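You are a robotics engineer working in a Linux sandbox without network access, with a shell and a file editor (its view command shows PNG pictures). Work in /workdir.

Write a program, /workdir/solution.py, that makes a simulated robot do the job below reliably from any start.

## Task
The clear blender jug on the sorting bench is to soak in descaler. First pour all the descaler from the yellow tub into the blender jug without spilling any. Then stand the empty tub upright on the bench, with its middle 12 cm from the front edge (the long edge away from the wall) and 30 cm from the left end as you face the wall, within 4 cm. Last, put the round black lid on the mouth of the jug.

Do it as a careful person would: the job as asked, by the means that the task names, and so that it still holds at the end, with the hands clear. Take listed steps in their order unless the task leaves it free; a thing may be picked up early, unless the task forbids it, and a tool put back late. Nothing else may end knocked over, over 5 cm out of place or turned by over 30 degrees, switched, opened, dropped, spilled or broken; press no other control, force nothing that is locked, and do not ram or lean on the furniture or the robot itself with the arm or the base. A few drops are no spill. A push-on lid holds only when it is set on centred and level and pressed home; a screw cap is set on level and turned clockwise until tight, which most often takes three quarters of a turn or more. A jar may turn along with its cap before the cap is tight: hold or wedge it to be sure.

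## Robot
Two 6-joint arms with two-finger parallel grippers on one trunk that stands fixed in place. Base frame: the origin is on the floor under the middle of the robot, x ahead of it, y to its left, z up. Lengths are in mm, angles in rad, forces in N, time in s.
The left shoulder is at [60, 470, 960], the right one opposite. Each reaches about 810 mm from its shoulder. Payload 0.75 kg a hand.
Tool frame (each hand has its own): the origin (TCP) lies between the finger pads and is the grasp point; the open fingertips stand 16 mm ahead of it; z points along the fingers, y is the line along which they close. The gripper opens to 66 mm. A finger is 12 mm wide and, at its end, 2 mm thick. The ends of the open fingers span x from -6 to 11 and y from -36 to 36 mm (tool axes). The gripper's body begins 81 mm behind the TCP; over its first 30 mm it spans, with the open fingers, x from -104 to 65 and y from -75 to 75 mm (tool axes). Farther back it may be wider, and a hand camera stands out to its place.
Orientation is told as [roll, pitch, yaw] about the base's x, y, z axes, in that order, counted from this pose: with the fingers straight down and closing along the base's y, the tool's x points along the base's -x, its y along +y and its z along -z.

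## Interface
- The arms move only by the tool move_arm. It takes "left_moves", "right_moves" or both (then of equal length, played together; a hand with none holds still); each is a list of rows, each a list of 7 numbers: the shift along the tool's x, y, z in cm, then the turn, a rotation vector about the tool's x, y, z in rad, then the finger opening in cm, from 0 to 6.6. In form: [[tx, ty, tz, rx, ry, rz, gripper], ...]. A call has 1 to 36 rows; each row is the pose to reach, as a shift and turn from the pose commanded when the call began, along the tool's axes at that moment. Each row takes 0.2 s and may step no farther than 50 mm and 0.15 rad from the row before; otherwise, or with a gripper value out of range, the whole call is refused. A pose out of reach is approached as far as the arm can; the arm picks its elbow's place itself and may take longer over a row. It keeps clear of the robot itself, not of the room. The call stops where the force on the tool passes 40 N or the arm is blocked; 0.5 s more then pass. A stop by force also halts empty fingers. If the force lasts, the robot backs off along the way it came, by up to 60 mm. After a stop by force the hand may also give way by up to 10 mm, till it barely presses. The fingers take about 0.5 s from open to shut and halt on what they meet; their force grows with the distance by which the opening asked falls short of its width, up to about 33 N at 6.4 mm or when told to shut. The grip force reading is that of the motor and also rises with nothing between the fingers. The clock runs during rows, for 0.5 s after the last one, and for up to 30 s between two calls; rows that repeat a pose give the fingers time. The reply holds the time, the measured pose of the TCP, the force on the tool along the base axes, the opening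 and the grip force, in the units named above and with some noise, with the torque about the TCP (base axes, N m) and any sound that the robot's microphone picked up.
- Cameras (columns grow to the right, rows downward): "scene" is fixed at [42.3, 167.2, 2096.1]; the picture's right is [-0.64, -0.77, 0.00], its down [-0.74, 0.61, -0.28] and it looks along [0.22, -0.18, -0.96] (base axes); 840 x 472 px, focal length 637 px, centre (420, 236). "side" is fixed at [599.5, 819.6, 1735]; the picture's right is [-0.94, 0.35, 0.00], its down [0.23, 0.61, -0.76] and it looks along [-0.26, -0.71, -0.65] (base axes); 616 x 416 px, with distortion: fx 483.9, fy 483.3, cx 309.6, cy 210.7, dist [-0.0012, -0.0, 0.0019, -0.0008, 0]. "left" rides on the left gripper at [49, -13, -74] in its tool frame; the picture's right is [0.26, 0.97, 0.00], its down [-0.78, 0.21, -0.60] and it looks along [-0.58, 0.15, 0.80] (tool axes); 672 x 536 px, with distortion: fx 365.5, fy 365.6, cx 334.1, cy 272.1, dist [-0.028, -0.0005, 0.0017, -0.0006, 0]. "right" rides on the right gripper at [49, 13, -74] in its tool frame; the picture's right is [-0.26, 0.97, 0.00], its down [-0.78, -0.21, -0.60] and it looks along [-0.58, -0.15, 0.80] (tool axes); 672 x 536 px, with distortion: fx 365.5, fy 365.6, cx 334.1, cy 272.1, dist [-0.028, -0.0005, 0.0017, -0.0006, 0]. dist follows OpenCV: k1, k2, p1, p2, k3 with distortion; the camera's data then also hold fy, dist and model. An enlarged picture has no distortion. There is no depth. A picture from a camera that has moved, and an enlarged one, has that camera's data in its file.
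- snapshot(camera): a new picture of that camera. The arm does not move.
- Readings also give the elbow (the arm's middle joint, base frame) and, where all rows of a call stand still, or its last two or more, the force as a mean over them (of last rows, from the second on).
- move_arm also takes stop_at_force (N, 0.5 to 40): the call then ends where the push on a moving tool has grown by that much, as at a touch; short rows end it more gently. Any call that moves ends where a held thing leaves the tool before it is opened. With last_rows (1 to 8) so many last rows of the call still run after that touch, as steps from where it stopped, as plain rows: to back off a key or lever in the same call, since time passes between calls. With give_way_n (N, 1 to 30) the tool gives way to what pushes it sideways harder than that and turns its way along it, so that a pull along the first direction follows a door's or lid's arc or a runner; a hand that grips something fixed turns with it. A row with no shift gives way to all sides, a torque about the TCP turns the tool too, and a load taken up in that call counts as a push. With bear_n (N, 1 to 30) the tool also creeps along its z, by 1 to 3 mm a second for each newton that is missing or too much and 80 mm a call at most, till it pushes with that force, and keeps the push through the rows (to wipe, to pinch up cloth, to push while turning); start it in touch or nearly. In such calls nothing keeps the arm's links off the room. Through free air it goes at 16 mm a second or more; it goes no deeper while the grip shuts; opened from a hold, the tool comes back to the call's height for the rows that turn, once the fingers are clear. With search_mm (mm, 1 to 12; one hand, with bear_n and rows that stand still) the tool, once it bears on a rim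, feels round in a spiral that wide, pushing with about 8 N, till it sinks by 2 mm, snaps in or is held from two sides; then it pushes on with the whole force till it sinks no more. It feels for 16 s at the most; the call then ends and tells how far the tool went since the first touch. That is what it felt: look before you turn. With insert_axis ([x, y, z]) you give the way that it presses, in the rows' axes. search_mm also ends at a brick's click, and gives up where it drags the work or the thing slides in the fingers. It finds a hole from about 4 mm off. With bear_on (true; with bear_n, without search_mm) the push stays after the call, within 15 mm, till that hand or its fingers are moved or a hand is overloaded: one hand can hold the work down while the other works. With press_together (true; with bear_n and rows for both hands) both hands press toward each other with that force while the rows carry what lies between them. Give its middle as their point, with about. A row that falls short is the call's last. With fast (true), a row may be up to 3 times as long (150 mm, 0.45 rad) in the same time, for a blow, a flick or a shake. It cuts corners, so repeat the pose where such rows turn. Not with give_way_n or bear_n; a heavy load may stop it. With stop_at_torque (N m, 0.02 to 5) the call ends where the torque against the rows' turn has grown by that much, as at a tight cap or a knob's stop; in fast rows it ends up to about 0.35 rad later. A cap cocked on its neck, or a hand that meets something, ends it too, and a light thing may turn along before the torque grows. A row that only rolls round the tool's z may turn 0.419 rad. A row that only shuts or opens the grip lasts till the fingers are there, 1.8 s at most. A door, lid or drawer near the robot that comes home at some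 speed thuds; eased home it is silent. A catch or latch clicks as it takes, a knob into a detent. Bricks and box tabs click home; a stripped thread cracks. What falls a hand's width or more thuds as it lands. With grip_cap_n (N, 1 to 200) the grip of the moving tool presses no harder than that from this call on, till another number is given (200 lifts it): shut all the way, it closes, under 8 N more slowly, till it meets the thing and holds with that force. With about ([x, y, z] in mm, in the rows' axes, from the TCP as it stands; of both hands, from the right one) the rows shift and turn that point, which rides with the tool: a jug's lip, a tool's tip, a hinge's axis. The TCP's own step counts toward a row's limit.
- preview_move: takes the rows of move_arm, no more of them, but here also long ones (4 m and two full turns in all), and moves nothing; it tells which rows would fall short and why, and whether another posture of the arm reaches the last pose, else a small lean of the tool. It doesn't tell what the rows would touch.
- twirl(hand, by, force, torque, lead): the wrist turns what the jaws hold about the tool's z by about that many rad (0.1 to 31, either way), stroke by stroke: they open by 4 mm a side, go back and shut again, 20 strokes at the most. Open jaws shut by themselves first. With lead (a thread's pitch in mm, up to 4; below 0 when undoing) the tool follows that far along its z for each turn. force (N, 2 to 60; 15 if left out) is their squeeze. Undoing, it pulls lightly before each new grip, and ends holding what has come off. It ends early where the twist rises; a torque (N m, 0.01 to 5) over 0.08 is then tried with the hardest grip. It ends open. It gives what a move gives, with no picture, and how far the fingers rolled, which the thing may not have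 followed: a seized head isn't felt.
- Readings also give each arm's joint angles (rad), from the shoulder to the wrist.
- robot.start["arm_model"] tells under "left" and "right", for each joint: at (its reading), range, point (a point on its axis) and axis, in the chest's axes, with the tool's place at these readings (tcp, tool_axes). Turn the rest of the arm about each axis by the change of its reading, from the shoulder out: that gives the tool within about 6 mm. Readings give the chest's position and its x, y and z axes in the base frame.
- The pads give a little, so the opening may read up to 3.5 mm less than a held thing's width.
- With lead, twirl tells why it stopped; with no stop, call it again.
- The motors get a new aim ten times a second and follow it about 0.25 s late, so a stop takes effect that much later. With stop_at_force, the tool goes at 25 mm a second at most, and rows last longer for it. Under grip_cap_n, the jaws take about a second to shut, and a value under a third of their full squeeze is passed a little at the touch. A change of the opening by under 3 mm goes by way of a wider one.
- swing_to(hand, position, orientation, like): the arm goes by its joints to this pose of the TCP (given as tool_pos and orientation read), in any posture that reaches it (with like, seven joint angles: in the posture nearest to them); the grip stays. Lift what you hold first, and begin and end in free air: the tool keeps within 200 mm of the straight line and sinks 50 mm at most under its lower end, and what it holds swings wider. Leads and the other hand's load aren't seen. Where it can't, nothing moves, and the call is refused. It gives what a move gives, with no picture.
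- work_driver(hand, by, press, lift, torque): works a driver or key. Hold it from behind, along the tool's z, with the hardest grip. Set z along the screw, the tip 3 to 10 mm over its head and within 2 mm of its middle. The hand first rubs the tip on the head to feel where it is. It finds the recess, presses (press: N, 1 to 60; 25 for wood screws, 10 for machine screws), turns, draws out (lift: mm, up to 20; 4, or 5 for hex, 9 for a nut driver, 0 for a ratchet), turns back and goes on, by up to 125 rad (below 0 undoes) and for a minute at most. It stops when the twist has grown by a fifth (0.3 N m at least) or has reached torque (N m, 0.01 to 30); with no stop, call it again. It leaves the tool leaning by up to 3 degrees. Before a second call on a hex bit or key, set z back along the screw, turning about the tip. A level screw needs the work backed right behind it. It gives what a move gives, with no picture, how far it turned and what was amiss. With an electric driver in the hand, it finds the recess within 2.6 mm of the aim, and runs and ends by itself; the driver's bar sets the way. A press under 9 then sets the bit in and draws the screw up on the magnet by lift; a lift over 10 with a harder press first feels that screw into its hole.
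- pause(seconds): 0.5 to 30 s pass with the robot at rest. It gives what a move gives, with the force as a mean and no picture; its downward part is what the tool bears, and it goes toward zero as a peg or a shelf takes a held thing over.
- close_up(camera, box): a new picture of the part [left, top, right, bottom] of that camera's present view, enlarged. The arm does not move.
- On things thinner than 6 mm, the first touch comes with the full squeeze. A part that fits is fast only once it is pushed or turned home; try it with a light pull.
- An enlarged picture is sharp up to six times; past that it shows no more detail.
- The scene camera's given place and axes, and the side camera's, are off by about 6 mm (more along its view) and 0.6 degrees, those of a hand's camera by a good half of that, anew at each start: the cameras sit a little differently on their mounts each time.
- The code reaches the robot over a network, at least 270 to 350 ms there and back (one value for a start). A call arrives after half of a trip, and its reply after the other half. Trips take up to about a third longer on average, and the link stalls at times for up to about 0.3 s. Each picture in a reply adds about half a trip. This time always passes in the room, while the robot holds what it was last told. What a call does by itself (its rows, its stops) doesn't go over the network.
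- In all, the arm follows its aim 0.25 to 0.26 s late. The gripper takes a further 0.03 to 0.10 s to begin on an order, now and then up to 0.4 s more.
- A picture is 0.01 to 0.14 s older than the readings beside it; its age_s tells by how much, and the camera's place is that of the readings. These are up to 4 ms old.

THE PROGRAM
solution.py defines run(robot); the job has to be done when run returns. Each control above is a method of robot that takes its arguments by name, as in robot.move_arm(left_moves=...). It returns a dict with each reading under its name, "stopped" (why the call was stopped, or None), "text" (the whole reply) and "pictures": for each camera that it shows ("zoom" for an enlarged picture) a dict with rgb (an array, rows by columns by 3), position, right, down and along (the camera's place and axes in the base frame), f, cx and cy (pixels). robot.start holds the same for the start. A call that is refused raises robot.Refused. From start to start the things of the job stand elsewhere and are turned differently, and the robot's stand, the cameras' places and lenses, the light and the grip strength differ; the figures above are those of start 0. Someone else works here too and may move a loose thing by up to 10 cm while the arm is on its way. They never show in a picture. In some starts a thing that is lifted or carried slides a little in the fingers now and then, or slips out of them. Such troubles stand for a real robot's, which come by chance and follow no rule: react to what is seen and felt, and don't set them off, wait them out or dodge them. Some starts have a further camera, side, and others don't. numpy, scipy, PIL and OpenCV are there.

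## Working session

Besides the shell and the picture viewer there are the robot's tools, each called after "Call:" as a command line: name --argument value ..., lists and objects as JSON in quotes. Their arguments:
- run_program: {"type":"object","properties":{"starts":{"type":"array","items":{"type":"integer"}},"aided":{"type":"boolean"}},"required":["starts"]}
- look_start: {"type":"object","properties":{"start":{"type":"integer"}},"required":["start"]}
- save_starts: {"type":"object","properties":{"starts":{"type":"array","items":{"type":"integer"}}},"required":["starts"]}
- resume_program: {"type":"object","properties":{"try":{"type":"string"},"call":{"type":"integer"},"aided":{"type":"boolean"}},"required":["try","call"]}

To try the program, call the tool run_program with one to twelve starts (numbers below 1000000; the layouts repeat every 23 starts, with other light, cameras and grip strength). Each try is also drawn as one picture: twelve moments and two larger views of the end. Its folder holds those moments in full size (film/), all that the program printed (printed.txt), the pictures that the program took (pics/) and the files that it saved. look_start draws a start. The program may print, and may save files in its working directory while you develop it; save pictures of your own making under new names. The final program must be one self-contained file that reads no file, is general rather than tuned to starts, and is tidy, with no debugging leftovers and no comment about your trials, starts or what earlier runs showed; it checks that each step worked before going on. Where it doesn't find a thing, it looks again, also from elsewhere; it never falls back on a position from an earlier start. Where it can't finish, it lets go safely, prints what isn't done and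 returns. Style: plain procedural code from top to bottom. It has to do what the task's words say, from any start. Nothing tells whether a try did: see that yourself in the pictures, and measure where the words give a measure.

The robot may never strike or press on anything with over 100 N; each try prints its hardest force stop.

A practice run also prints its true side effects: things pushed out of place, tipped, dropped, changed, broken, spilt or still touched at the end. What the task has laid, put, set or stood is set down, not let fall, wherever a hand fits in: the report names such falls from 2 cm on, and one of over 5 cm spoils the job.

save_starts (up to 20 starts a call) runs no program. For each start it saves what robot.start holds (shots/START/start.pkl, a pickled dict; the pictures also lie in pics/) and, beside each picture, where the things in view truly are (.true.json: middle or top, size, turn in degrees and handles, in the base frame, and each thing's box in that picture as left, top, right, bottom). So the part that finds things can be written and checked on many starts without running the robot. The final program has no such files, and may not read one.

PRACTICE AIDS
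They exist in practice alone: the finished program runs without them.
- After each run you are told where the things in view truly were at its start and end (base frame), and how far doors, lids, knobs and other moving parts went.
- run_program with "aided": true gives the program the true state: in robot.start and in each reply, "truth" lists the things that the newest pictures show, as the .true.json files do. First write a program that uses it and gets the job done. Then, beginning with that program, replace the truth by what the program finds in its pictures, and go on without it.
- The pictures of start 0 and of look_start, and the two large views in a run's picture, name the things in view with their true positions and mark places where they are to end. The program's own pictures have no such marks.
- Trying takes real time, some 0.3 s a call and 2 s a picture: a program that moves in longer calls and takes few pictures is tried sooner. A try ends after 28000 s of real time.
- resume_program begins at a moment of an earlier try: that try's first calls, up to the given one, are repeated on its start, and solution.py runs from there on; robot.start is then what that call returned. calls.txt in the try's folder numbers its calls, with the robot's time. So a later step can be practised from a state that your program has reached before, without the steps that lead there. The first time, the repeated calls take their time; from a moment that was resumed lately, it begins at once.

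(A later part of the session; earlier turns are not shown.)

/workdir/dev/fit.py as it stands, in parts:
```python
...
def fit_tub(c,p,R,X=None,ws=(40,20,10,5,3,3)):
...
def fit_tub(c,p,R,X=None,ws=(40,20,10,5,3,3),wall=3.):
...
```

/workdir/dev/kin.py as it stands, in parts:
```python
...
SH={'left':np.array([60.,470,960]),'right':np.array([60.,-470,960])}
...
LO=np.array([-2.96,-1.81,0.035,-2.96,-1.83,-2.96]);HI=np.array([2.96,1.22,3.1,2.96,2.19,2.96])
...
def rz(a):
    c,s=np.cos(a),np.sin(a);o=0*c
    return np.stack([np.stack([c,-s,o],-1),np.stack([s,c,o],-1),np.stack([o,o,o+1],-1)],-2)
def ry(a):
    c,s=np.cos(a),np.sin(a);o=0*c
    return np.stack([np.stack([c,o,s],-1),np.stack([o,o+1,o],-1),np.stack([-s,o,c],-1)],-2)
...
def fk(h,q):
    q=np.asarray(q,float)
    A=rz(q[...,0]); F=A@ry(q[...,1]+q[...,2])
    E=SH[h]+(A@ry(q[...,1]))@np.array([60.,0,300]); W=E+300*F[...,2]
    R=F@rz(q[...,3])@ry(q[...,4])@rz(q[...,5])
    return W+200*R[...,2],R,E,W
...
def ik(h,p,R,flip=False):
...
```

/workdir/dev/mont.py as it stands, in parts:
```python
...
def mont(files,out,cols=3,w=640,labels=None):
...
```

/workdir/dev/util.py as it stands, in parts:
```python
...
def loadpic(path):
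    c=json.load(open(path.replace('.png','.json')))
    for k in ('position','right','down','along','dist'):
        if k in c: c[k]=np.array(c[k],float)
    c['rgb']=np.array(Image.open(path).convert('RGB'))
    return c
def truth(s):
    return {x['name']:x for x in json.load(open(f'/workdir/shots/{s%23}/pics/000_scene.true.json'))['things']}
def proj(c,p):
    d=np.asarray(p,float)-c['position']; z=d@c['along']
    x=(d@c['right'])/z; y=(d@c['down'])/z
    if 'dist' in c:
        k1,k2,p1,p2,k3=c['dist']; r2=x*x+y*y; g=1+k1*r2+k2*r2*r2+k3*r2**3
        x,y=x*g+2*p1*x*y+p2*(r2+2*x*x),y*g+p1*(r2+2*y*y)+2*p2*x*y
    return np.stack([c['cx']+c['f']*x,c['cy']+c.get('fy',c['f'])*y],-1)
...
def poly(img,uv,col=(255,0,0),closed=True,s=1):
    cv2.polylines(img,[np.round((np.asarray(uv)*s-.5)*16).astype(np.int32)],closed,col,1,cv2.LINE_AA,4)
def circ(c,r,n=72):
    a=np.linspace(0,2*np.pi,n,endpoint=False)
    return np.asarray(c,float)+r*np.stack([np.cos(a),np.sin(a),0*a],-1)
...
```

View /workdir/out/m1.png

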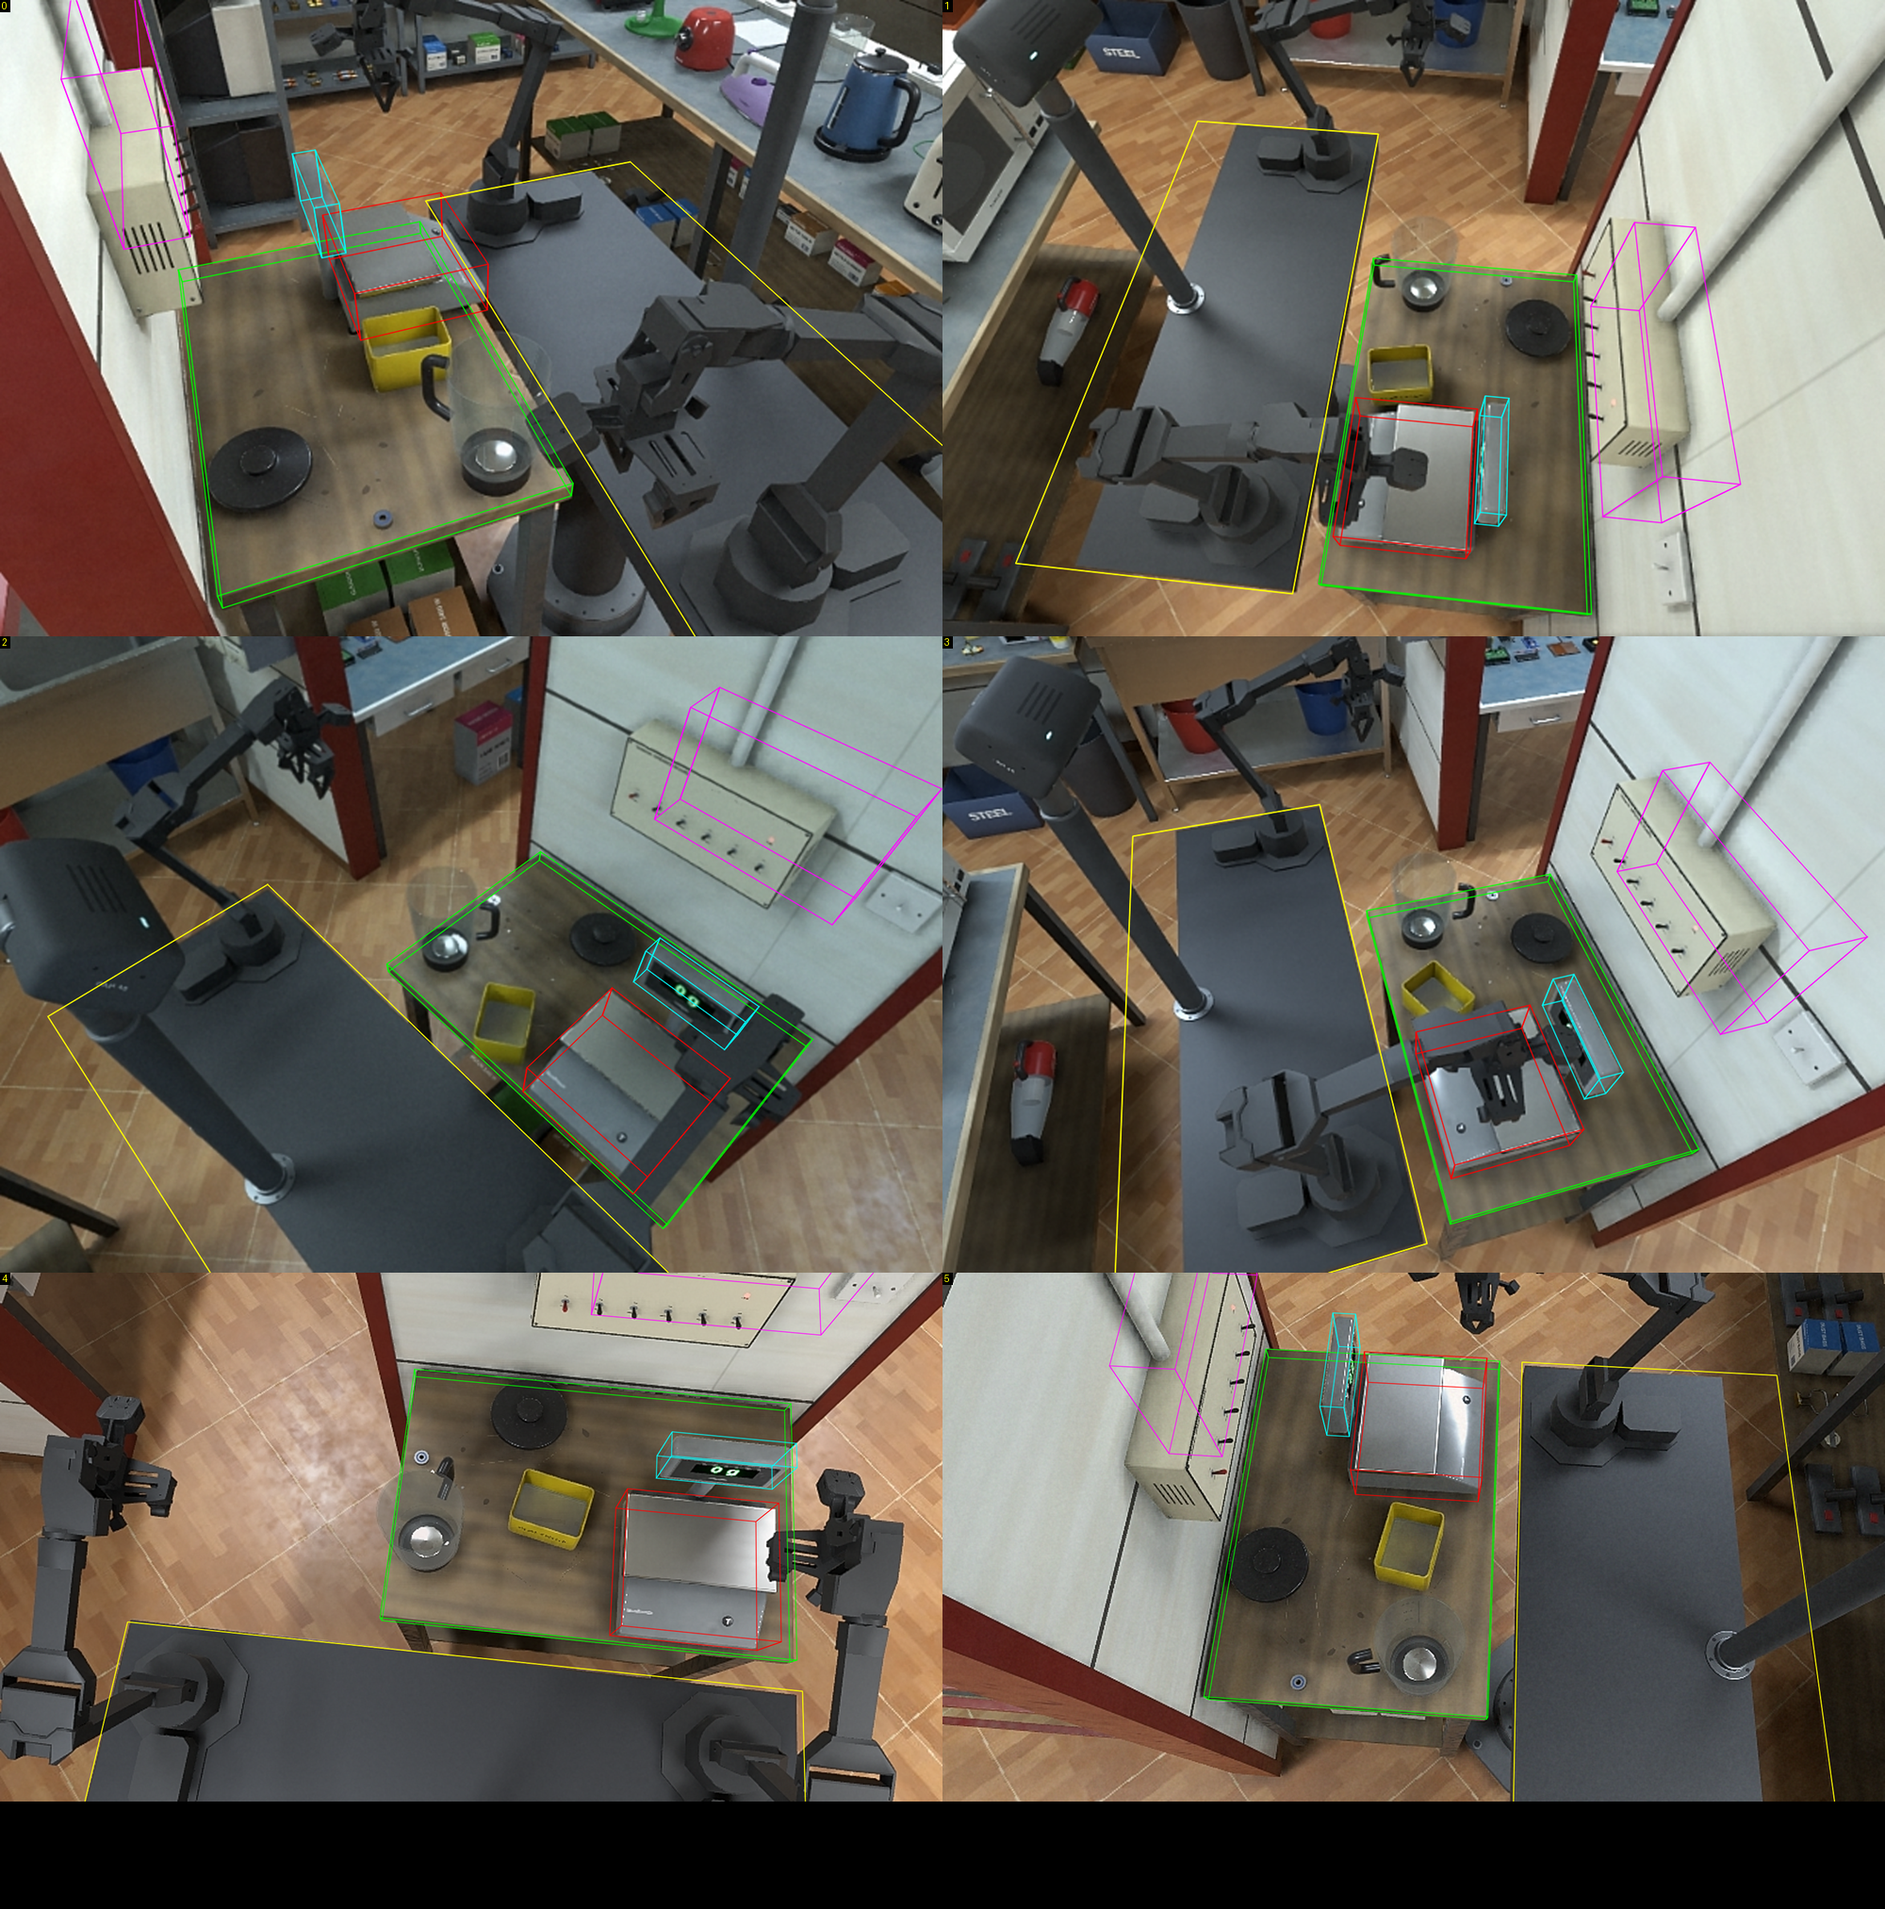

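```bash
cd /workdir; cat > dev/o5.py <<'E'
import sys; sys.path.insert(0,'dev')
from util import *; from mont import mont; from fit import *; from kin import *
T=truth(0)
def corr(src,full=False):
    c=loadpic(src)
    p0=np.array([383.,-68,860]);R0=rz(np.radians(-4.))
    p,R,e,fr=fit_tub(c,p0,R0,ws=(60,40,20,10,5,3,3),wall=2.5)
    if full:
        D=R0@R.T; return D,D@(c['position']-p)+p0
    a=p+R[:,2]*40-c['position'];b=p0+[0,0,40]-c['position']
    return Rot.align_vectors([b],[a])[0].as_matrix(),c['position']
def app(src,DP):
    c=loadpic(src);c['position']=DP[1]
    for k in('right','down','along'): c[k]=DP[0]@c[k]
    return c
if __name__=='__main__':
  P='runs/003_start0/pics/';Q='runs/004_start0/pics/'
  sc=corr(P+'001_zoom.png');si=corr(P+'004_zoom.png')
  ims=[]
  for c,crop in ((app(P+'002_zoom.png',sc),(190,0,560,420)),(app(P+'005_zoom.png',si),(160,30,520,410)),(app(Q+'019_left.png',corr(Q+'019_left.png',1)),(190,90,480,370))):
    S=3; im=cv2.resize(c['rgb'],None,fx=S,fy=S,interpolation=cv2.INTER_CUBIC)
    im=np.clip((im.astype(float)-40)*2,0,255).astype(np.uint8)
    raw=im[crop[1]*S:crop[3]*S,crop[0]*S:crop[2]*S].copy()
    o=np.array([324,182.3,860]);R=rz(np.radians(-47.))
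    for r,z,col in((68,205,(255,0,0)),(48,0,(0,255,0)),(48,32,(0,255,255)),(26,40,(255,0,255))):
        poly(im,proj(c,circ(o+[0,0,z],r)),col,s=S)
    H=np.array([[66,0,182],[95,0,182],[107,0,165],[104,0,105],[92,0,88],[57,0,72.]])@R.T+o
    poly(im,proj(c,H),(255,255,0),closed=False,s=S)
    ims+=[raw,im[crop[1]*S:crop[3]*S,crop[0]*S:crop[2]*S].copy()]
  mont(ims[::2]+ims[1::2],'out/m1.png',3,660)
E
python3 dev/o5.py
```

```text
(no output)
```

View /workdir/out/m1.png

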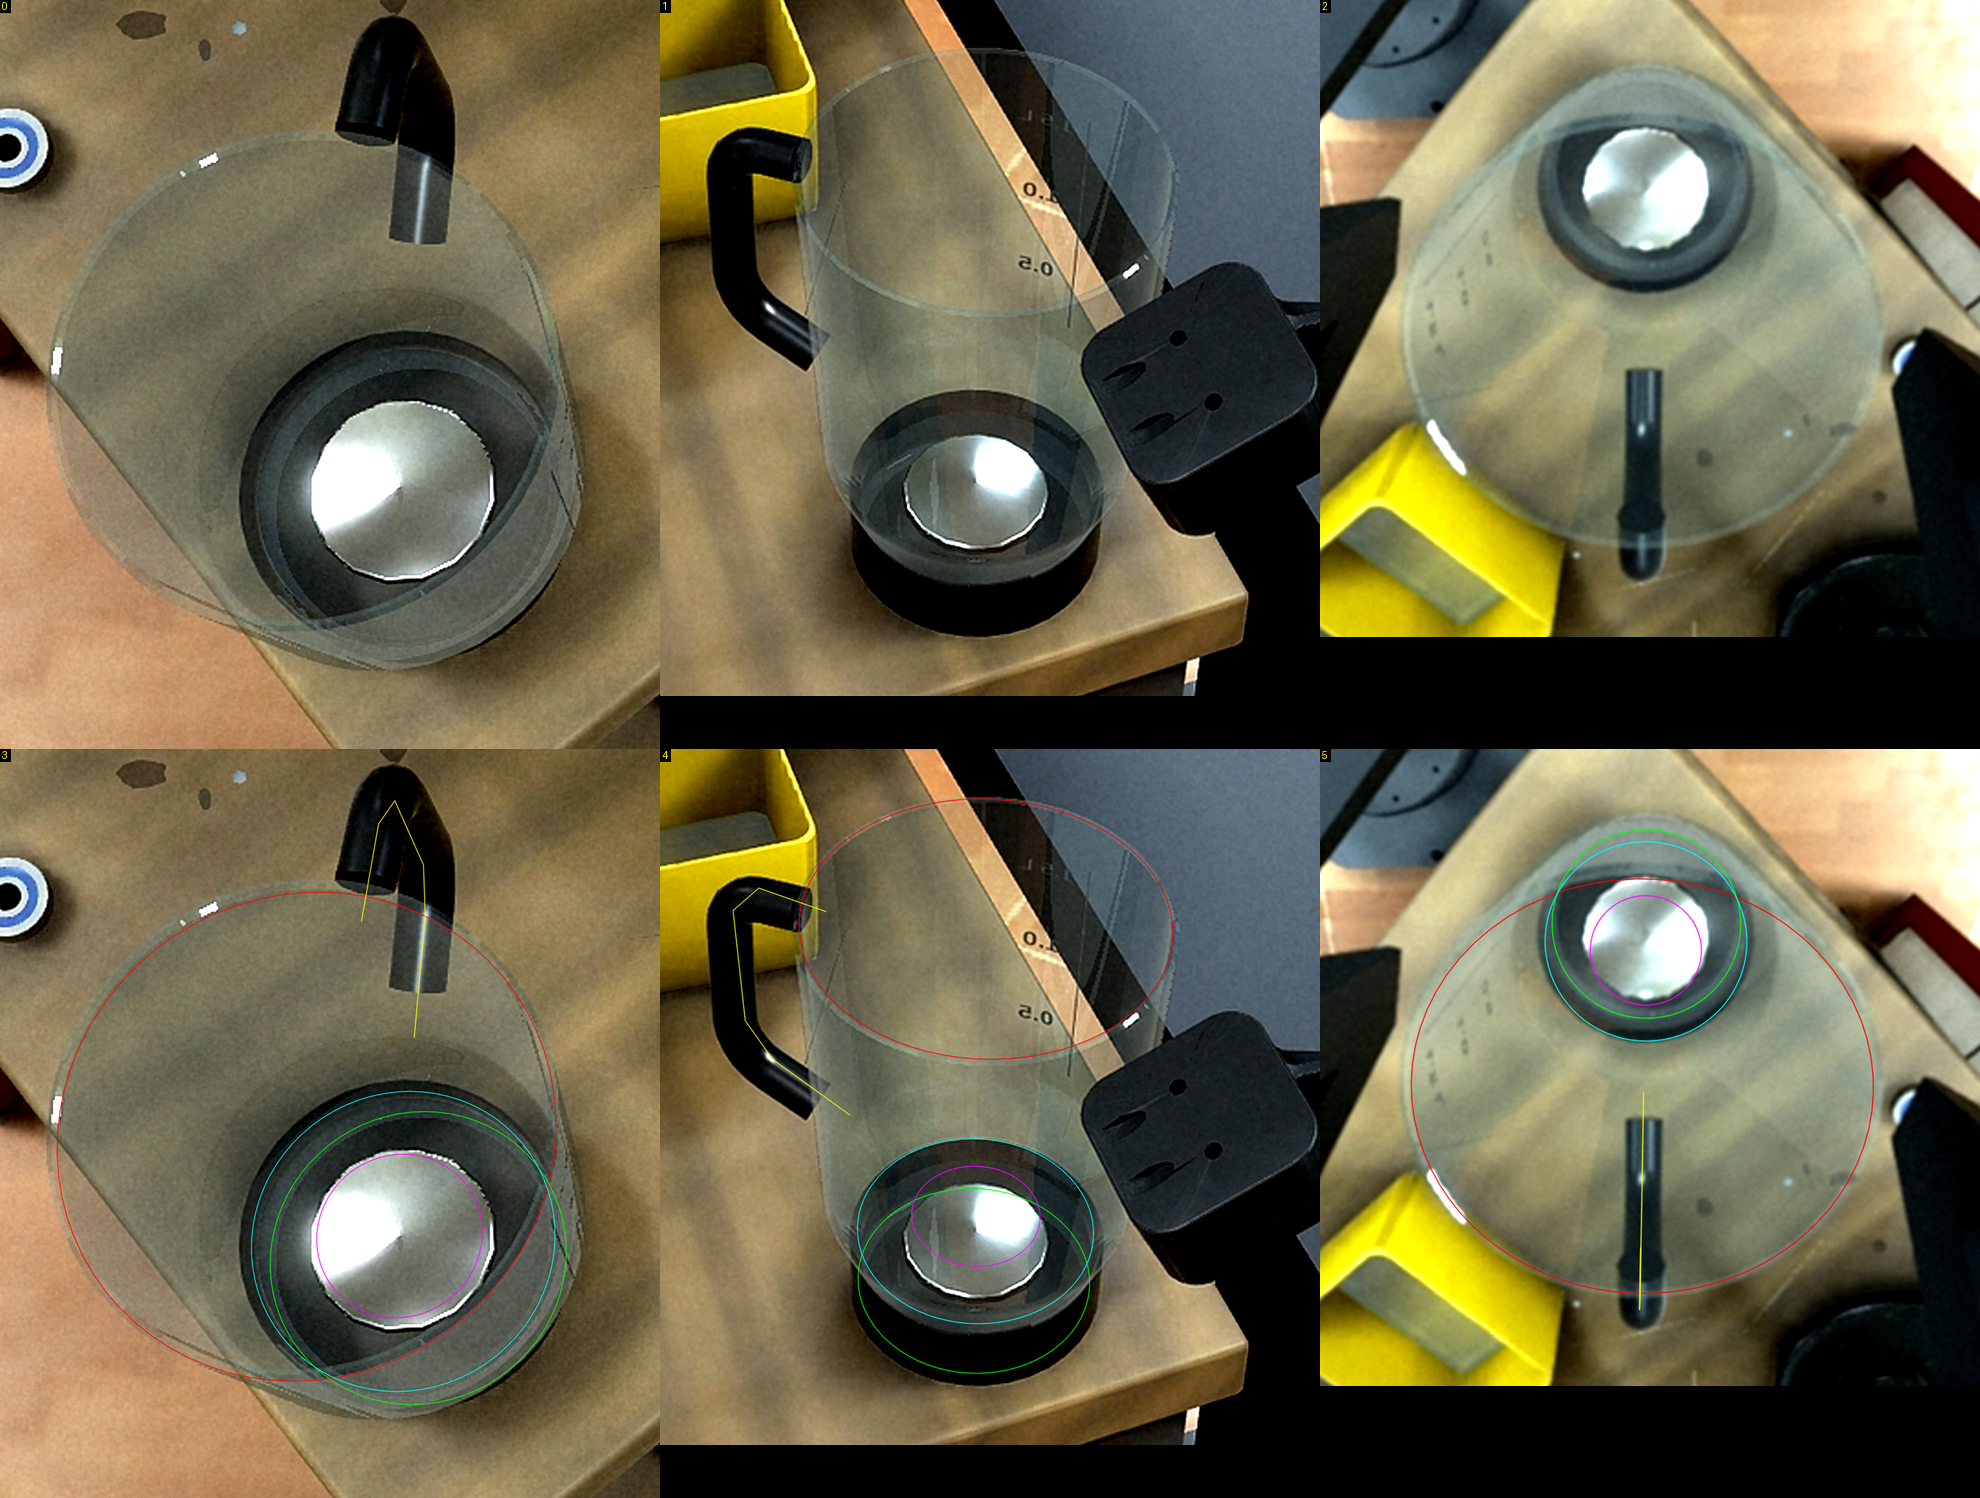

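```bash
cd /workdir; cat > dev/o6.py <<'E'
import sys; sys.path.insert(0,'dev')
from o5 import *; from o4 import box
P='runs/003_start0/pics/';Q='runs/004_start0/pics/'
sc=corr(P+'001_zoom.png');si=corr(P+'004_zoom.png')
c=loadpic(Q+'007_right.png');D,pc=corr(Q+'007_right.png',1)
p=np.array([351.9,-106.7,1016.3]);R=Rot.from_euler('xyz',[0,.04,.932]).as_matrix()@DOWN
print('cam in tool',R.T@(c['position']-p),R.T@c['right'],R.T@c['down'],R.T@c['along'])
pt=pc+D@(p-c['position']);Rt=D@R; print(pt-p)
q,_=ik('right',pt,Rt);_,_,E,W=fk('right',q);print(q)
F=rz(q[0])@ry(q[1]+q[2]);F4=F@rz(q[3])
ims=[]
for c in (app(Q+'008_zoom.png',si),app(Q+'009_zoom.png',sc)):
    S=2; im=cv2.resize(c['rgb'],None,fx=S,fy=S,interpolation=cv2.INTER_CUBIC); im=((im/255.)**.7*255).astype(np.uint8)
    box(im,c,(-25,-75,-100),(25,75,-81),pt,Rt,(255,0,0),S)
    box(im,c,(-104,-22,-115),(-60,22,-81),pt,Rt,(0,255,0),S)
    box(im,c,(-25,-25,-215),(25,25,-100),pt,Rt,(0,255,255),S)
    box(im,c,(39,3,-84),(59,23,-64),pt,Rt,(255,0,255),S)
    box(im,c,(-6,33,14),(11,36,16),pt,Rt,(255,255,0),S)
    box(im,c,(-6,-36,14),(11,-33,16),pt,Rt,(255,255,0),S)
    box(im,c,(-20,-22,-100),(20,50,0),W,F4,(255,128,0),S)
    box(im,c,(-18,-22,-300),(18,22,-100),W,F,(128,128,255),S)
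    ims.append(im)
mont(ims,'out/m1.png',1,1400)
E
python3 dev/o6.py
```

```text
cam in tool [ 48.81662195  12.41581367 -73.40657322] [-2.55003725e-01  9.66852060e-01  7.03133267e-04] [-0.77653367 -0.20436488 -0.59602982] [-0.57622069 -0.15253943  0.80299963]
[ 1.045013    2.42274339 -4.48202417]
[ 0.92967799  0.41060086  1.16034649 -0.08031911  1.60291461  0.02107491]
```

View /workdir/out/m1.png

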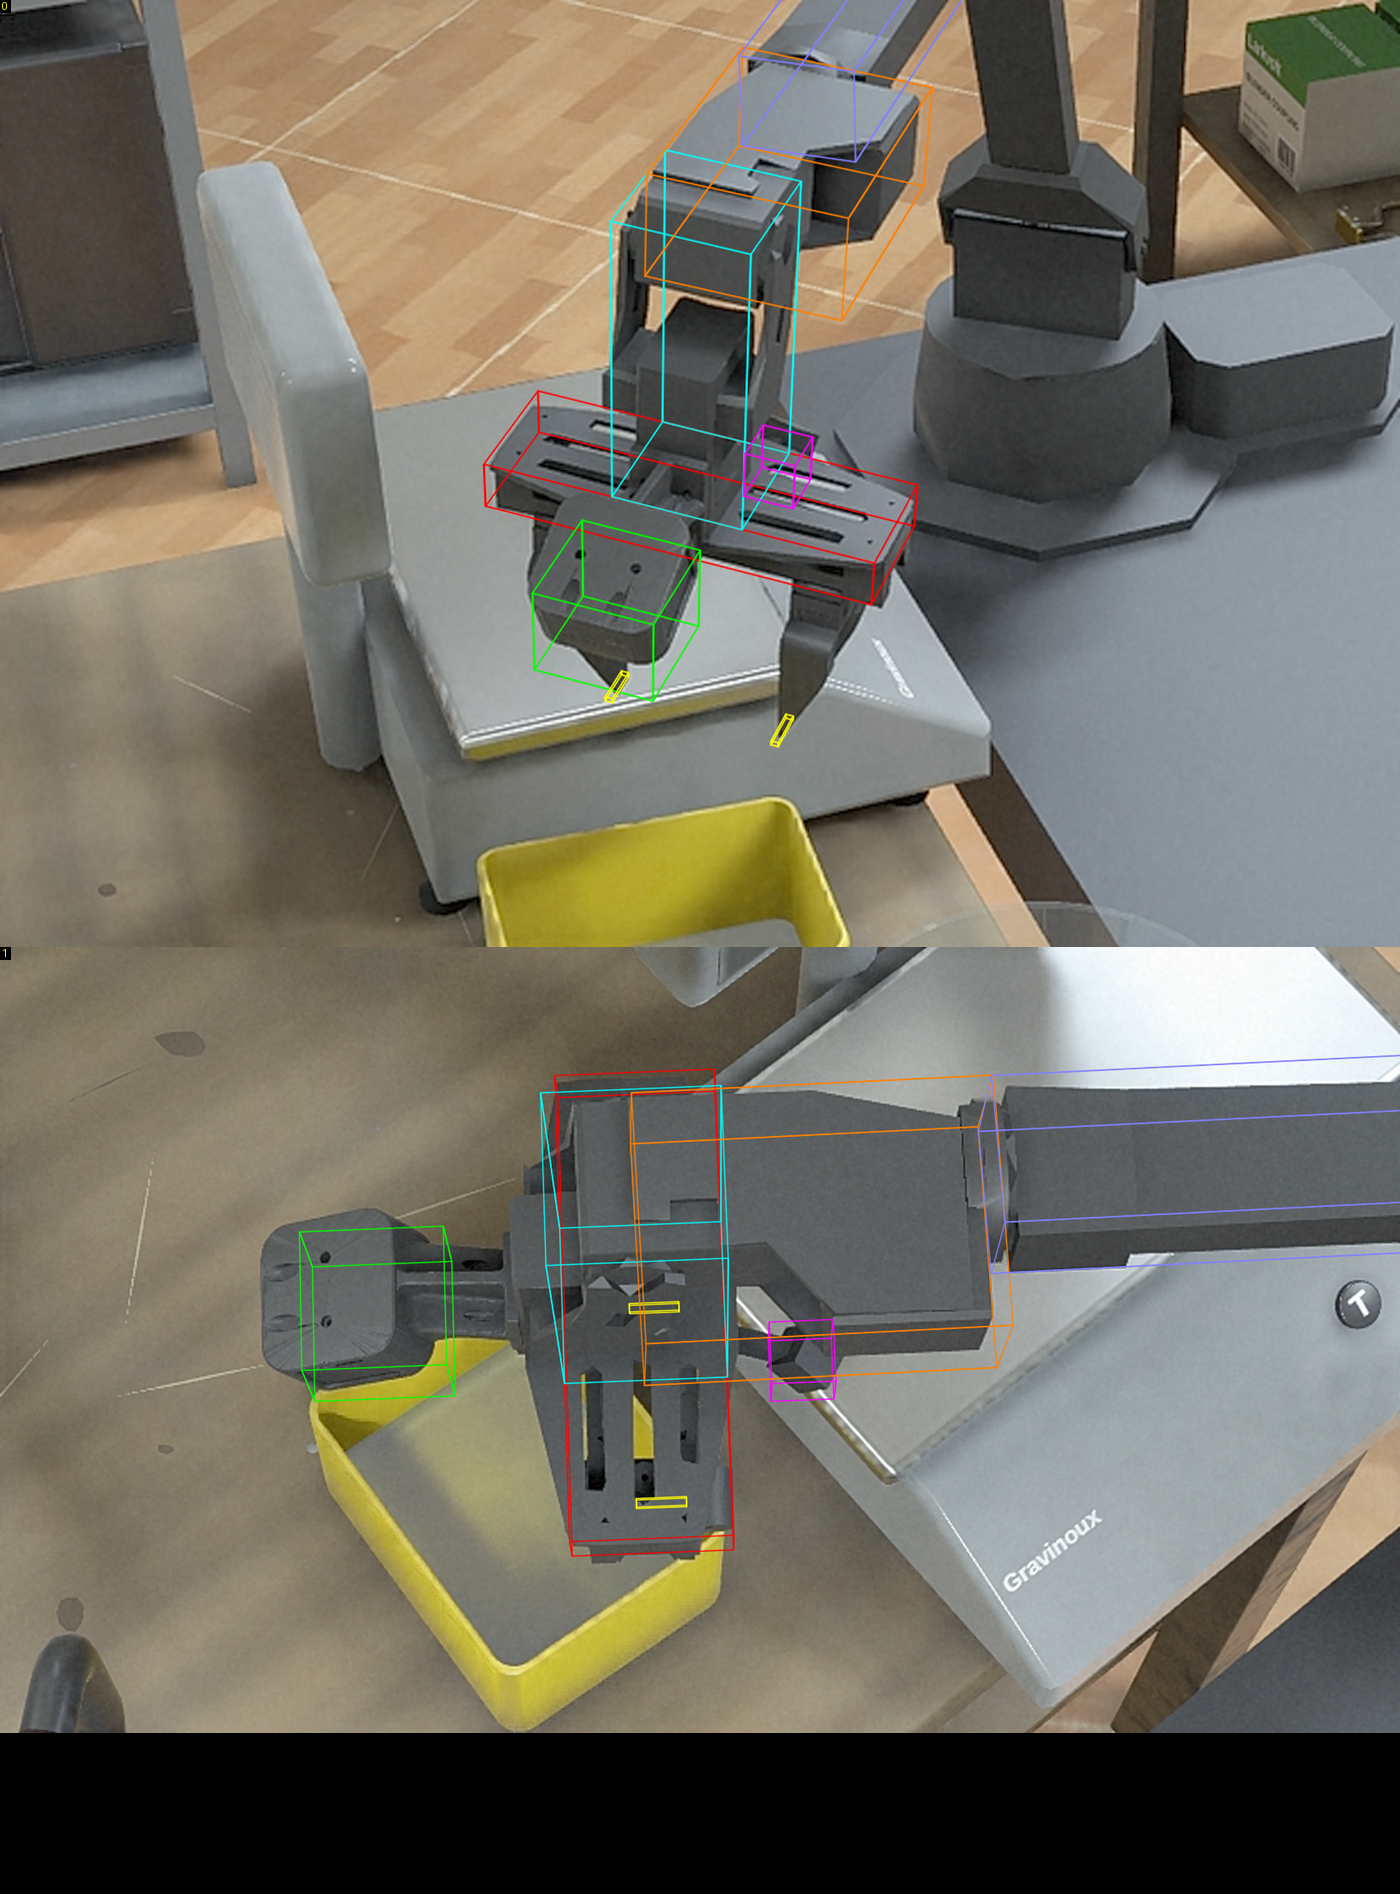

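```bash
cd /workdir; cat > dev/plan.py <<'E'
import numpy as np
from kin import *
def hand_spheres(h,w):
    S=[[x,y,-88,18] for x in(-14,10) for y in(-60,-30,0,30,60)]
    S+=[[-88,0,-105,32],[-48,0,-112,22],[0,0,-120,34],[0,0,-160,34],[0,0,-200,34],[49,13 if h=='right' else -13,-74,16]]
    for s in(-1,1): S+=[[2,s*(w/2+2),9,7],[2,s*(w/2+4),-10,9],[2,s*(w/2+9),-35,14],[4,s*(w/2+14),-60,19]]
    return np.array(S,float)
def arm_spheres(h,q,w):
    p,R,E,W=fk(h,q); S=hand_spheres(h,w)
    P=p[...,None,:]+np.einsum('...ij,kj->...ki',R,S[:,:3])
    t=np.array([.13,.25,.4,.52,.64,.76,.88,1]); rf=np.array([42,50,30,30,30,30,30,45.])
    Fa=W[...,None,:]+t[:,None]*(E-W)[...,None,:]
    t=np.array([.2,.4,.6,.8]);U=SH[h]+t[:,None]*(E-SH[h])[...,None,:]
    return np.concatenate([P,Fa,U],-2),np.r_[S[:,3],rf,[38]*4]
def dbox(P,o,yaw,lo,hi):
    Q=(P-o)@rz(np.float64(yaw)); lo=np.array(lo);hi=np.array(hi)
    d=np.abs(Q-(lo+hi)/2)-(hi-lo)/2
    return np.linalg.norm(np.maximum(d,0),axis=-1)+np.minimum(d.max(-1),0)
def dcyl(P,o,r,z0,z1):
    Q=P-o;d=np.stack([np.hypot(Q[...,0],Q[...,1])-r,np.maximum(z0-Q[...,2],Q[...,2]-z1)],-1)
    return np.linalg.norm(np.maximum(d,0),axis=-1)+np.minimum(d.max(-1),0)
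def world(T):
    b=T['sorting bench'];W={}
    W['bench']=(np.array(b['top'],float),np.radians(b['yaw']+90.))
    if 'scrap scale' in T: s=np.array(T['scrap scale']['centre'][:2]+[860.])
    else: s=W['bench'][0]+rz(W['bench'][1])@[-137,-205,0]
    W['scale']=(s,W['bench'][1])
    t=T['flat cell tub'];W['tub']=(np.array(t['centre'][:2]+[860.]),np.radians(float(t['yaw'])))
    j=T['blender jug'];a=np.radians(float(j['yaw']));W['jug']=(np.array(j['centre'][:2]+[860.])-25*np.array([np.cos(a),np.sin(a),0]),a)
    W['lid']=(np.array(T['blender lid']['centre'][:2]+[860.]),0.)
    W['goal']=W['bench'][0]+rz(W['bench'][1])@[-130,70,0]
    return W
def dist(P,W,skip=()):
    D={'bench':lambda:dbox(P,*W['bench'],(-250,-370,-800),(250,370,0)),
     'wall':lambda:dbox(P,*W['bench'],(250,-450,-800),(400,450,2000)),
     'board':lambda:dbox(P,*W['bench'],(155,-195,280),(260,175,530)),
     'scale':lambda:np.minimum(np.minimum(dbox(P,*W['scale'],(-140,-130,0),(100,130,105)),dbox(P,*W['scale'],(100,-95,160),(140,95,260))),dbox(P,*W['scale'],(100,-20,0),(140,20,160))),
     'jug':lambda:np.minimum(dcyl(P,W['jug'][0],70,0,205),dbox(P,*W['jug'],(60,-10,70),(120,10,192))),
     'tub':lambda:dbox(P,*W['tub'],(-65,-50,0),(65,50,80)),
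     'lid':lambda:dcyl(P,W['lid'][0],73,0,39),
     'deck':lambda:dbox(P,np.zeros(3),0.,(-300,-610,700),(180,610,833))}
    return np.min([f() for k,f in D.items() if k not in skip],0)
def clear(h,q,W,w=30,skip=()):
    P,r=arm_spheres(h,q,w); return (dist(P,W,skip)-r).min(-1)
def margin(q,d):
    m=np.minimum(q-LO,HI-q); m[...,2]=9
    return np.minimum(np.minimum(m.min(-1),np.abs(q[...,4])-.15),(603-d)/100)
def grasp(k,s,beta,sig,depth=14):
    a=k*np.pi/2;n=np.array([np.cos(a),np.sin(a),0]);t=np.array([-n[1],n[0],0])
    p=n*((65,50)[k%2]-1.4)+t*s+[0,0,80-depth]
    z=np.array([0,0,-np.cos(beta)])+np.sin(beta)*t;y=sig*n
    return p,np.stack([np.cross(y,z),y,z],-1)
TH=np.radians([0,15,30,45,60,75,90,102])
def pour(J,corner,phi,psi,th=TH):
    lip=np.array([corner[0]*62,corner[1]*47,80.])
    R=rz(psi)[...,None,:,:]@ry(th)@rz(np.float64(-phi))
    hgt=np.interp(np.degrees(th),[0,30,55,75,100],[100,88,62,35,22]);off=np.interp(np.degrees(th),[0,30,60,100],[-30,-15,-12,-8])
    L=J+np.array([0,0,205.])+np.stack([np.cos(psi)[...,None]*off,np.sin(psi)[...,None]*off,np.broadcast_to(hgt,psi.shape+hgt.shape)],-1)
    return L-R@lip,R
E
cat > dev/p1.py <<'E'
import sys; sys.path.insert(0,'dev')
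from plan import *; from util import truth
import collections
psi=np.radians(np.arange(0,360,10.))
for st in range(23):
    W=world(truth(st)); res=[]
    Rt=rz(W['tub'][1])
    for h in SH:
      for k in range(4):
        for beta in np.radians(np.arange(-60,61,15.)):
          for sig in(1,-1):
            g,G=grasp(k,0,beta,sig)
            p=W['tub'][0]+Rt@g;R=Rt@G
            P=p+np.outer([0,50,100],[0,0,1])
            for flip in (False,True):
              q,d=ik(h,P,np.array([R]*3),flip); m0=margin(q,d).min()
              if m0<.1: continue
              c0=clear(h,q,W,30,('tub',)).min()
              if c0<10: continue
              n=np.array([np.cos(k*np.pi/2),np.sin(k*np.pi/2)])
              for corner in((1,1),(1,-1),(-1,1),(-1,-1)):
                far=np.dot(corner,n)<0
                for dphi in(-15,0,15):
                  phi=np.arctan2(corner[1],corner[0])+np.radians(dphi)
                  pt,Rp=pour(W['jug'][0],corner,phi,psi)
                  for f2 in(False,True):
                    qq,dd=ik(h,pt+Rp@g,Rp@G,f2); m=margin(qq,dd).min(-1)
                    ok=(m>.1)&(np.abs(np.diff(qq,axis=1)).max((1,2))<.7)
                    if not ok.any(): continue
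                    cl=clear(h,qq[ok],W,4,('tub',)).min(-1)
                    for ps,mm,cc,q_ in zip(psi[ok],m[ok],cl,qq[ok]):
                      if cc>15: res.append((h[0],'long' if k%2 else 'short',far,flip==f2,k,round(np.degrees(beta)),sig,corner,dphi,round(np.degrees(ps)),round(min(m0,mm),2),round(c0),round(cc),flip,q[0].round(1),q_[0].round(1),q_[-1].round(1)))
    cnt=collections.Counter(r[:4] for r in res)
    print(st,{''.join([k[0],k[1][0],'F' if k[2] else 'n','' if k[3] else '*']):v for k,v in sorted(cnt.items())})
    for hh in 'lr':
      b=[r for r in res if r[2] and r[3] and r[0]==hh]
      if b: print('     ',max(b,key=lambda r:min(r[10],.3)+min(r[11],30)/100+min(r[12],40)/200-abs(r[5])/500+.1*(r[1]=='long')))
E
time python3 dev/p1.py 2>&1 | sed 's/np.float64//g; s/array//g; s/np.True_/T/g'
```

```text
0 {'lln*': 111, 'lln': 111, 'llF*': 190, 'llF': 190, 'rln*': 2, 'rln': 2}
      ('l', 'long', T, True, 1, -45, 1, (1, -1), -15, 200, (0.49), 47, 84, False, ([-1.2,  0.7,  1.2,  0.8,  1. , -1.5]), ([-0.2,  0.3,  1.1, -0.8,  1.7,  1.4]), ([-1.2, -0.4,  2. ,  1.4,  0.9,  0.6]))
1 {'rln*': 25, 'rln': 25, 'rlF*': 25, 'rlF': 25, 'rsn': 6, 'rsF*': 12, 'rsF': 14}
      ('r', 'long', T, True, 1, -60, 1, (-1, -1), 15, 0, (0.33), 40, 20, False, ([ 1.3,  0.2,  2.2, -1.5,  0.9,  2.2]), ([ 1. ,  0.3,  1.1,  1. ,  1.2, -1.2]), ([ 0.8,  0.7,  1. ,  2.2,  1.4, -0.4]))
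2 {'rln*': 21, 'rln': 21, 'rlF*': 23, 'rlF': 23}
      ('r', 'long', T, True, 1, -60, 1, (-1, -1), 15, 320, (0.4), 24, 20, False, ([ 0.9,  0.4,  1.9, -1.5,  0.8,  2. ]), ([ 1. ,  0.4,  1. ,  0.4,  0.7, -0.5]), ([ 0.8,  0.5,  1.4,  2.6,  1.1, -1. ]))
3 {'rln*': 20, 'rln': 20, 'rlF*': 13, 'rlF': 13, 'rsn*': 13, 'rsn': 13, 'rsF*': 45, 'rsF': 45}
      ('r', 'long', T, True, 3, 60, -1, (-1, 1), -15, 140, (0.3), 45, 20, False, ([ 0.8,  0.5,  1.6, -1.4,  0.7,  1.9]), ([ 1. ,  0.5,  0.9, -0.7,  0.9,  0.8]), ([ 1.2,  0.6,  1.2, -2.4,  1.1,  0.7]))
4 {'lsn*': 77, 'lsn': 98, 'lsF*': 110, 'lsF': 167, 'rln*': 6, 'rln': 6, 'rsn*': 3, 'rsn': 3, 'rsF*': 16, 'rsF': 16}
      ('l', 'short', T, True, 2, 45, 1, (1, -1), 15, 20, (0.33), 54, 99, False, ([-1.4,  0.6,  1.4,  0.6,  0.5,  2.4]), ([-1.5, -0.1,  1.6,  0.6,  1.1,  2.3]), ([-0.4,  0.3,  1.2, -1.4,  1.7,  2.5]))
      ('r', 'short', T, True, 0, 60, -1, (-1, -1), -15, 150, (0.29), 14, 38, False, ([ 0.6,  0.5,  1.6,  1.1,  1.3, -2.1]), ([ 1. ,  0.5,  0.9, -0.6,  0.9,  0.6]), ([ 1.3,  0.6,  1.2, -2.4,  1.1,  0.7]))
5 {'lsn*': 40, 'lsn': 40, 'lsF*': 60, 'lsF': 60, 'rln*': 2, 'rln': 2, 'rsn*': 19, 'rsn': 19, 'rsF*': 64, 'rsF': 64}
      ('l', 'short', T, True, 2, -60, 1, (1, 1), -15, 200, (0.1), 45, 109, False, ([-1.4,  0.9,  0.9,  1.1,  1.4, -1.7]), ([-0.4,  0.6,  0.7, -1. ,  1.5,  1.3]), ([-1.2, -0.1,  1.6,  1. ,  0.7,  1. ]))
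      ('r', 'short', T, True, 2, -60, 1, (1, -1), 15, 0, (0.5), 45, 38, False, ([ 1.4,  0.3,  1.9, -1.3,  1. ,  2.1]), ([ 1.1,  0.2,  1.3,  1. ,  1.1, -1.2]), ([ 0.8,  0.7,  1.1,  2.2,  1.4, -0.4]))
6 {'rsn*': 15, 'rsn': 15, 'rsF*': 43, 'rsF': 43}
      ('r', 'short', T, True, 0, -60, 1, (-1, 1), 15, 0, (0.44), 11, 38, False, ([ 1.2,  0.4,  1.9, -1.5,  0.8,  2. ]), ([ 1. ,  0.2,  1.3,  1. ,  1.2, -1.3]), ([ 0.7,  0.7,  1. ,  2.2,  1.4, -0.3]))
7 {'rln*': 3, 'rln': 3}
8 {'rln*': 9, 'rln': 47, 'rlF*': 33, 'rlF': 39, 'rsn*': 32, 'rsn': 32, 'rsF*': 82, 'rsF': 82}
      ('r', 'short', T, True, 0, -45, 1, (-1, 1), 15, 330, (0.36), 49, 40, False, ([ 1.2,  0.1,  2.2, -1.1,  0.5,  1.6]), ([ 1.3,  0.4,  0.9,  0.2,  1.1, -0.3]), ([ 0.8,  0.4,  1.5,  2.2,  1.3, -0.8]))
9 {'rln*': 31, 'rln': 33, 'rlF*': 44, 'rlF': 44, 'rsn': 29, 'rsF*': 38, 'rsF': 45}
      ('r', 'short', T, True, 2, 45, -1, (1, 1), -15, 130, (0.32), 40, 40, False, ([ 1.1,  0.5,  1.6, -0.6,  1.6,  2.3]), ([ 1. ,  0.3,  1.1, -0.6,  1.2,  0.8]), ([ 1.4,  0.7,  1. , -2.1,  1.5,  0.4]))
10 {'rln*': 23, 'rln': 23, 'rlF*': 21, 'rlF': 21, 'rsn*': 4, 'rsn': 4, 'rsF*': 13, 'rsF': 13}
      ('r', 'short', T, True, 0, -45, 1, (-1, 1), 15, 340, (0.27), 47, 40, False, ([ 0.6,  0.3,  1.9,  1. ,  0.7, -1.6]), ([ 1.3,  0.4,  0.9,  0.4,  1.1, -0.5]), ([ 0.8,  0.6,  1.2,  2.2,  1.4, -0.6]))
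11 {'rln*': 40, 'rln': 40, 'rlF*': 48, 'rlF': 48, 'rsF*': 2, 'rsF': 14}
      ('r', 'long', T, True, 1, -60, 1, (1, -1), -15, 340, (0.32), 40, 97, False, ([ 1.4,  0.3,  2.1, -1.4,  0.9,  2.2]), ([ 1.7,  0.4,  1.1, -0.9,  1.1,  1.1]), ([0.9, 0.3, 1.1, 1.1, 1.1, 0.8]))
12 {'lsn': 24, 'lsF*': 6, 'lsF': 32, 'rln*': 31, 'rln': 32, 'rlF*': 35, 'rlF': 35, 'rsn*': 6, 'rsn': 33, 'rsF*': 52, 'rsF': 64}
      ('l', 'short', T, True, 2, 45, 1, (1, -1), 15, 10, (0.16), 24, 99, False, ([-1.3,  0.8,  1. ,  0.3,  0.6,  2.7]), ([-1.5, -0. ,  1.5,  0.5,  1. ,  2.4]), ([-0.6,  0.5,  0.8, -1.4,  1.7,  2.4]))
      ('r', 'short', T, True, 0, 45, -1, (-1, -1), -15, 140, (0.35), 30, 40, False, ([ 0.5,  0.5,  1.5,  0.8,  1.3, -1.9]), ([ 1. ,  0.3,  1. , -0.5,  1.2,  0.7]), ([ 1.4,  0.6,  1.2, -2.1,  1.5,  0.5]))
13 {'rln*': 52, 'rln': 52, 'rlF*': 55, 'rlF': 55, 'rsn*': 3, 'rsn': 3, 'rsF*': 16, 'rsF': 16}
      ('r', 'short', T, True, 2, -45, 1, (1, -1), 15, 340, (0.3), 32, 40, False, ([ 0.6,  0.1,  2.2,  1.1,  0.5, -1.6]), ([ 1.2,  0.4,  1. ,  0.4,  1.2, -0.6]), ([ 0.7,  0.6,  1.1,  2.1,  1.4, -0.5]))
14 {'lln': 17, 'llF': 43, 'rln': 6, 'rsn*': 6, 'rsn': 6, 'rsF*': 32, 'rsF': 32}
      ('l', 'long', T, True, 1, 30, 1, (-1, -1), 0, 30, (0.28), 32, 84, False, ([-1.2,  0.7,  1.1,  0.3,  0.9,  2.6]), ([-1.4,  0.2,  1.1,  0.5,  1.6,  2.1]), ([-0.4,  0.4,  1.2, -1.4,  1.8,  2.3]))
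      ('r', 'short', T, True, 0, -60, 1, (-1, 1), 15, 330, (0.14), 35, 38, False, ([ 1.2,  0.3,  2. , -2.1,  0.3,  2.3]), ([ 1.3,  0.6,  0.7,  0.3,  0.8, -0.3]), ([ 1. ,  0.5,  1.3,  2.6,  1. , -1. ]))
15 {'lln*': 73, 'lln': 73, 'llF*': 118, 'llF': 118, 'lsn*': 3, 'lsn': 3, 'lsF*': 18, 'lsF': 18, 'rln*': 28, 'rln': 42, 'rlF*': 30, 'rlF': 30}
      ('l', 'long', T, True, 1, -45, -1, (1, -1), -15, 220, (0.37), 30, 86, False, ([-1.3,  0.6,  1.3,  0.8,  0.9,  1.8]), ([-0.3,  0.2,  1.1, -0.7,  1.4, -2.1]), ([-1.3,  0.1,  1.5,  1.4,  1.3, -2.6]))
      ('r', 'long', T, True, 1, -60, 1, (-1, -1), 15, 340, (0.25), 37, 20, False, ([ 1.3,  0.6,  1.5, -1.1,  1.4,  2.1]), ([ 1.1,  0.5,  0.8,  0.7,  0.9, -0.8]), ([ 0.9,  0.7,  1.1,  2.3,  1.1, -0.7]))
16 {'rln*': 6, 'rln': 6}
17 {'rln*': 3, 'rln': 3}
18 {'lln*': 38, 'lln': 38, 'llF*': 45, 'llF': 45, 'lsn*': 3, 'lsn': 3, 'lsF*': 17, 'lsF': 25}
      ('l', 'long', T, True, 3, -60, 1, (-1, 1), -15, 210, (0.3), 19, 97, False, ([-1.2,  0.6,  1.5,  1.2,  1. , -1.9]), ([-0.2,  0.5,  0.9, -1. ,  1.5,  1.3]), ([-0.9, -0.1,  1.7,  1. ,  0.6,  0.9]))
19 {'lsn': 15, 'lsF*': 10, 'lsF': 14, 'rln*': 33, 'rln': 41, 'rlF*': 47, 'rlF': 47, 'rsn*': 7, 'rsn': 37, 'rsF*': 80, 'rsF': 93}
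      ('l', 'short', T, True, 2, 60, -1, (1, 1), -15, 0, (0.14), 21, 38, False, ([-1.2,  0.9,  0.9,  0.3,  0.3, -0.3]), ([-0.9,  0.1,  1.5, -1. ,  1.3,  1.4]), ([-0.6,  0.6,  1.2, -2.1,  1.6,  0.3]))
      ('r', 'long', T, True, 1, -60, 1, (1, -1), -15, 330, (0.29), 45, 97, False, ([ 1. ,  0.2,  2.2, -2. ,  0.5,  2.4]), ([ 1.5,  0.4,  1.1, -0.9,  1.1,  1.1]), ([0.7, 0.3, 1.1, 1.1, 1.1, 0.8]))
20 {'rln*': 7, 'rln': 7, 'rlF*': 6, 'rlF': 6}
      ('r', 'long', T, True, 3, -45, 1, (1, 1), 0, 340, (0.13), 27, 15, False, ([ 0.7,  0.1,  2.1,  1.1,  0.6, -1.6]), ([ 1.1,  0.5,  0.7,  0.6,  1.4, -0.8]), ([ 0.8,  0.7,  1.1,  2.3,  1.5, -0.9]))
21 {'rsn*': 8, 'rsn': 8, 'rsF*': 39, 'rsF': 39}
      ('r', 'short', T, True, 2, -60, 1, (1, -1), 15, 330, (0.39), 31, 38, False, ([ 1.1,  0.4,  1.9, -1.4,  0.9,  2.1]), ([ 1.2,  0.5,  0.9,  0.4,  0.8, -0.5]), ([ 0.9,  0.5,  1.4,  2.5,  1. , -0.9]))
22 {'rsn*': 6, 'rsn': 6, 'rsF*': 31, 'rsF': 31}
      ('r', 'short', T, True, 2, -60, 1, (1, -1), 15, 0, (0.3), 45, 38, False, ([ 1.2,  0.4,  1.8, -1.4,  0.8,  2. ]), ([ 1.2,  0.4,  1.1,  0.9,  1.1, -1.1]), ([ 0.9,  0.7,  0.9,  2.2,  1.3, -0.4]))
real	0m18.683s
user	0m18.780s
sys	0m0.076s
```

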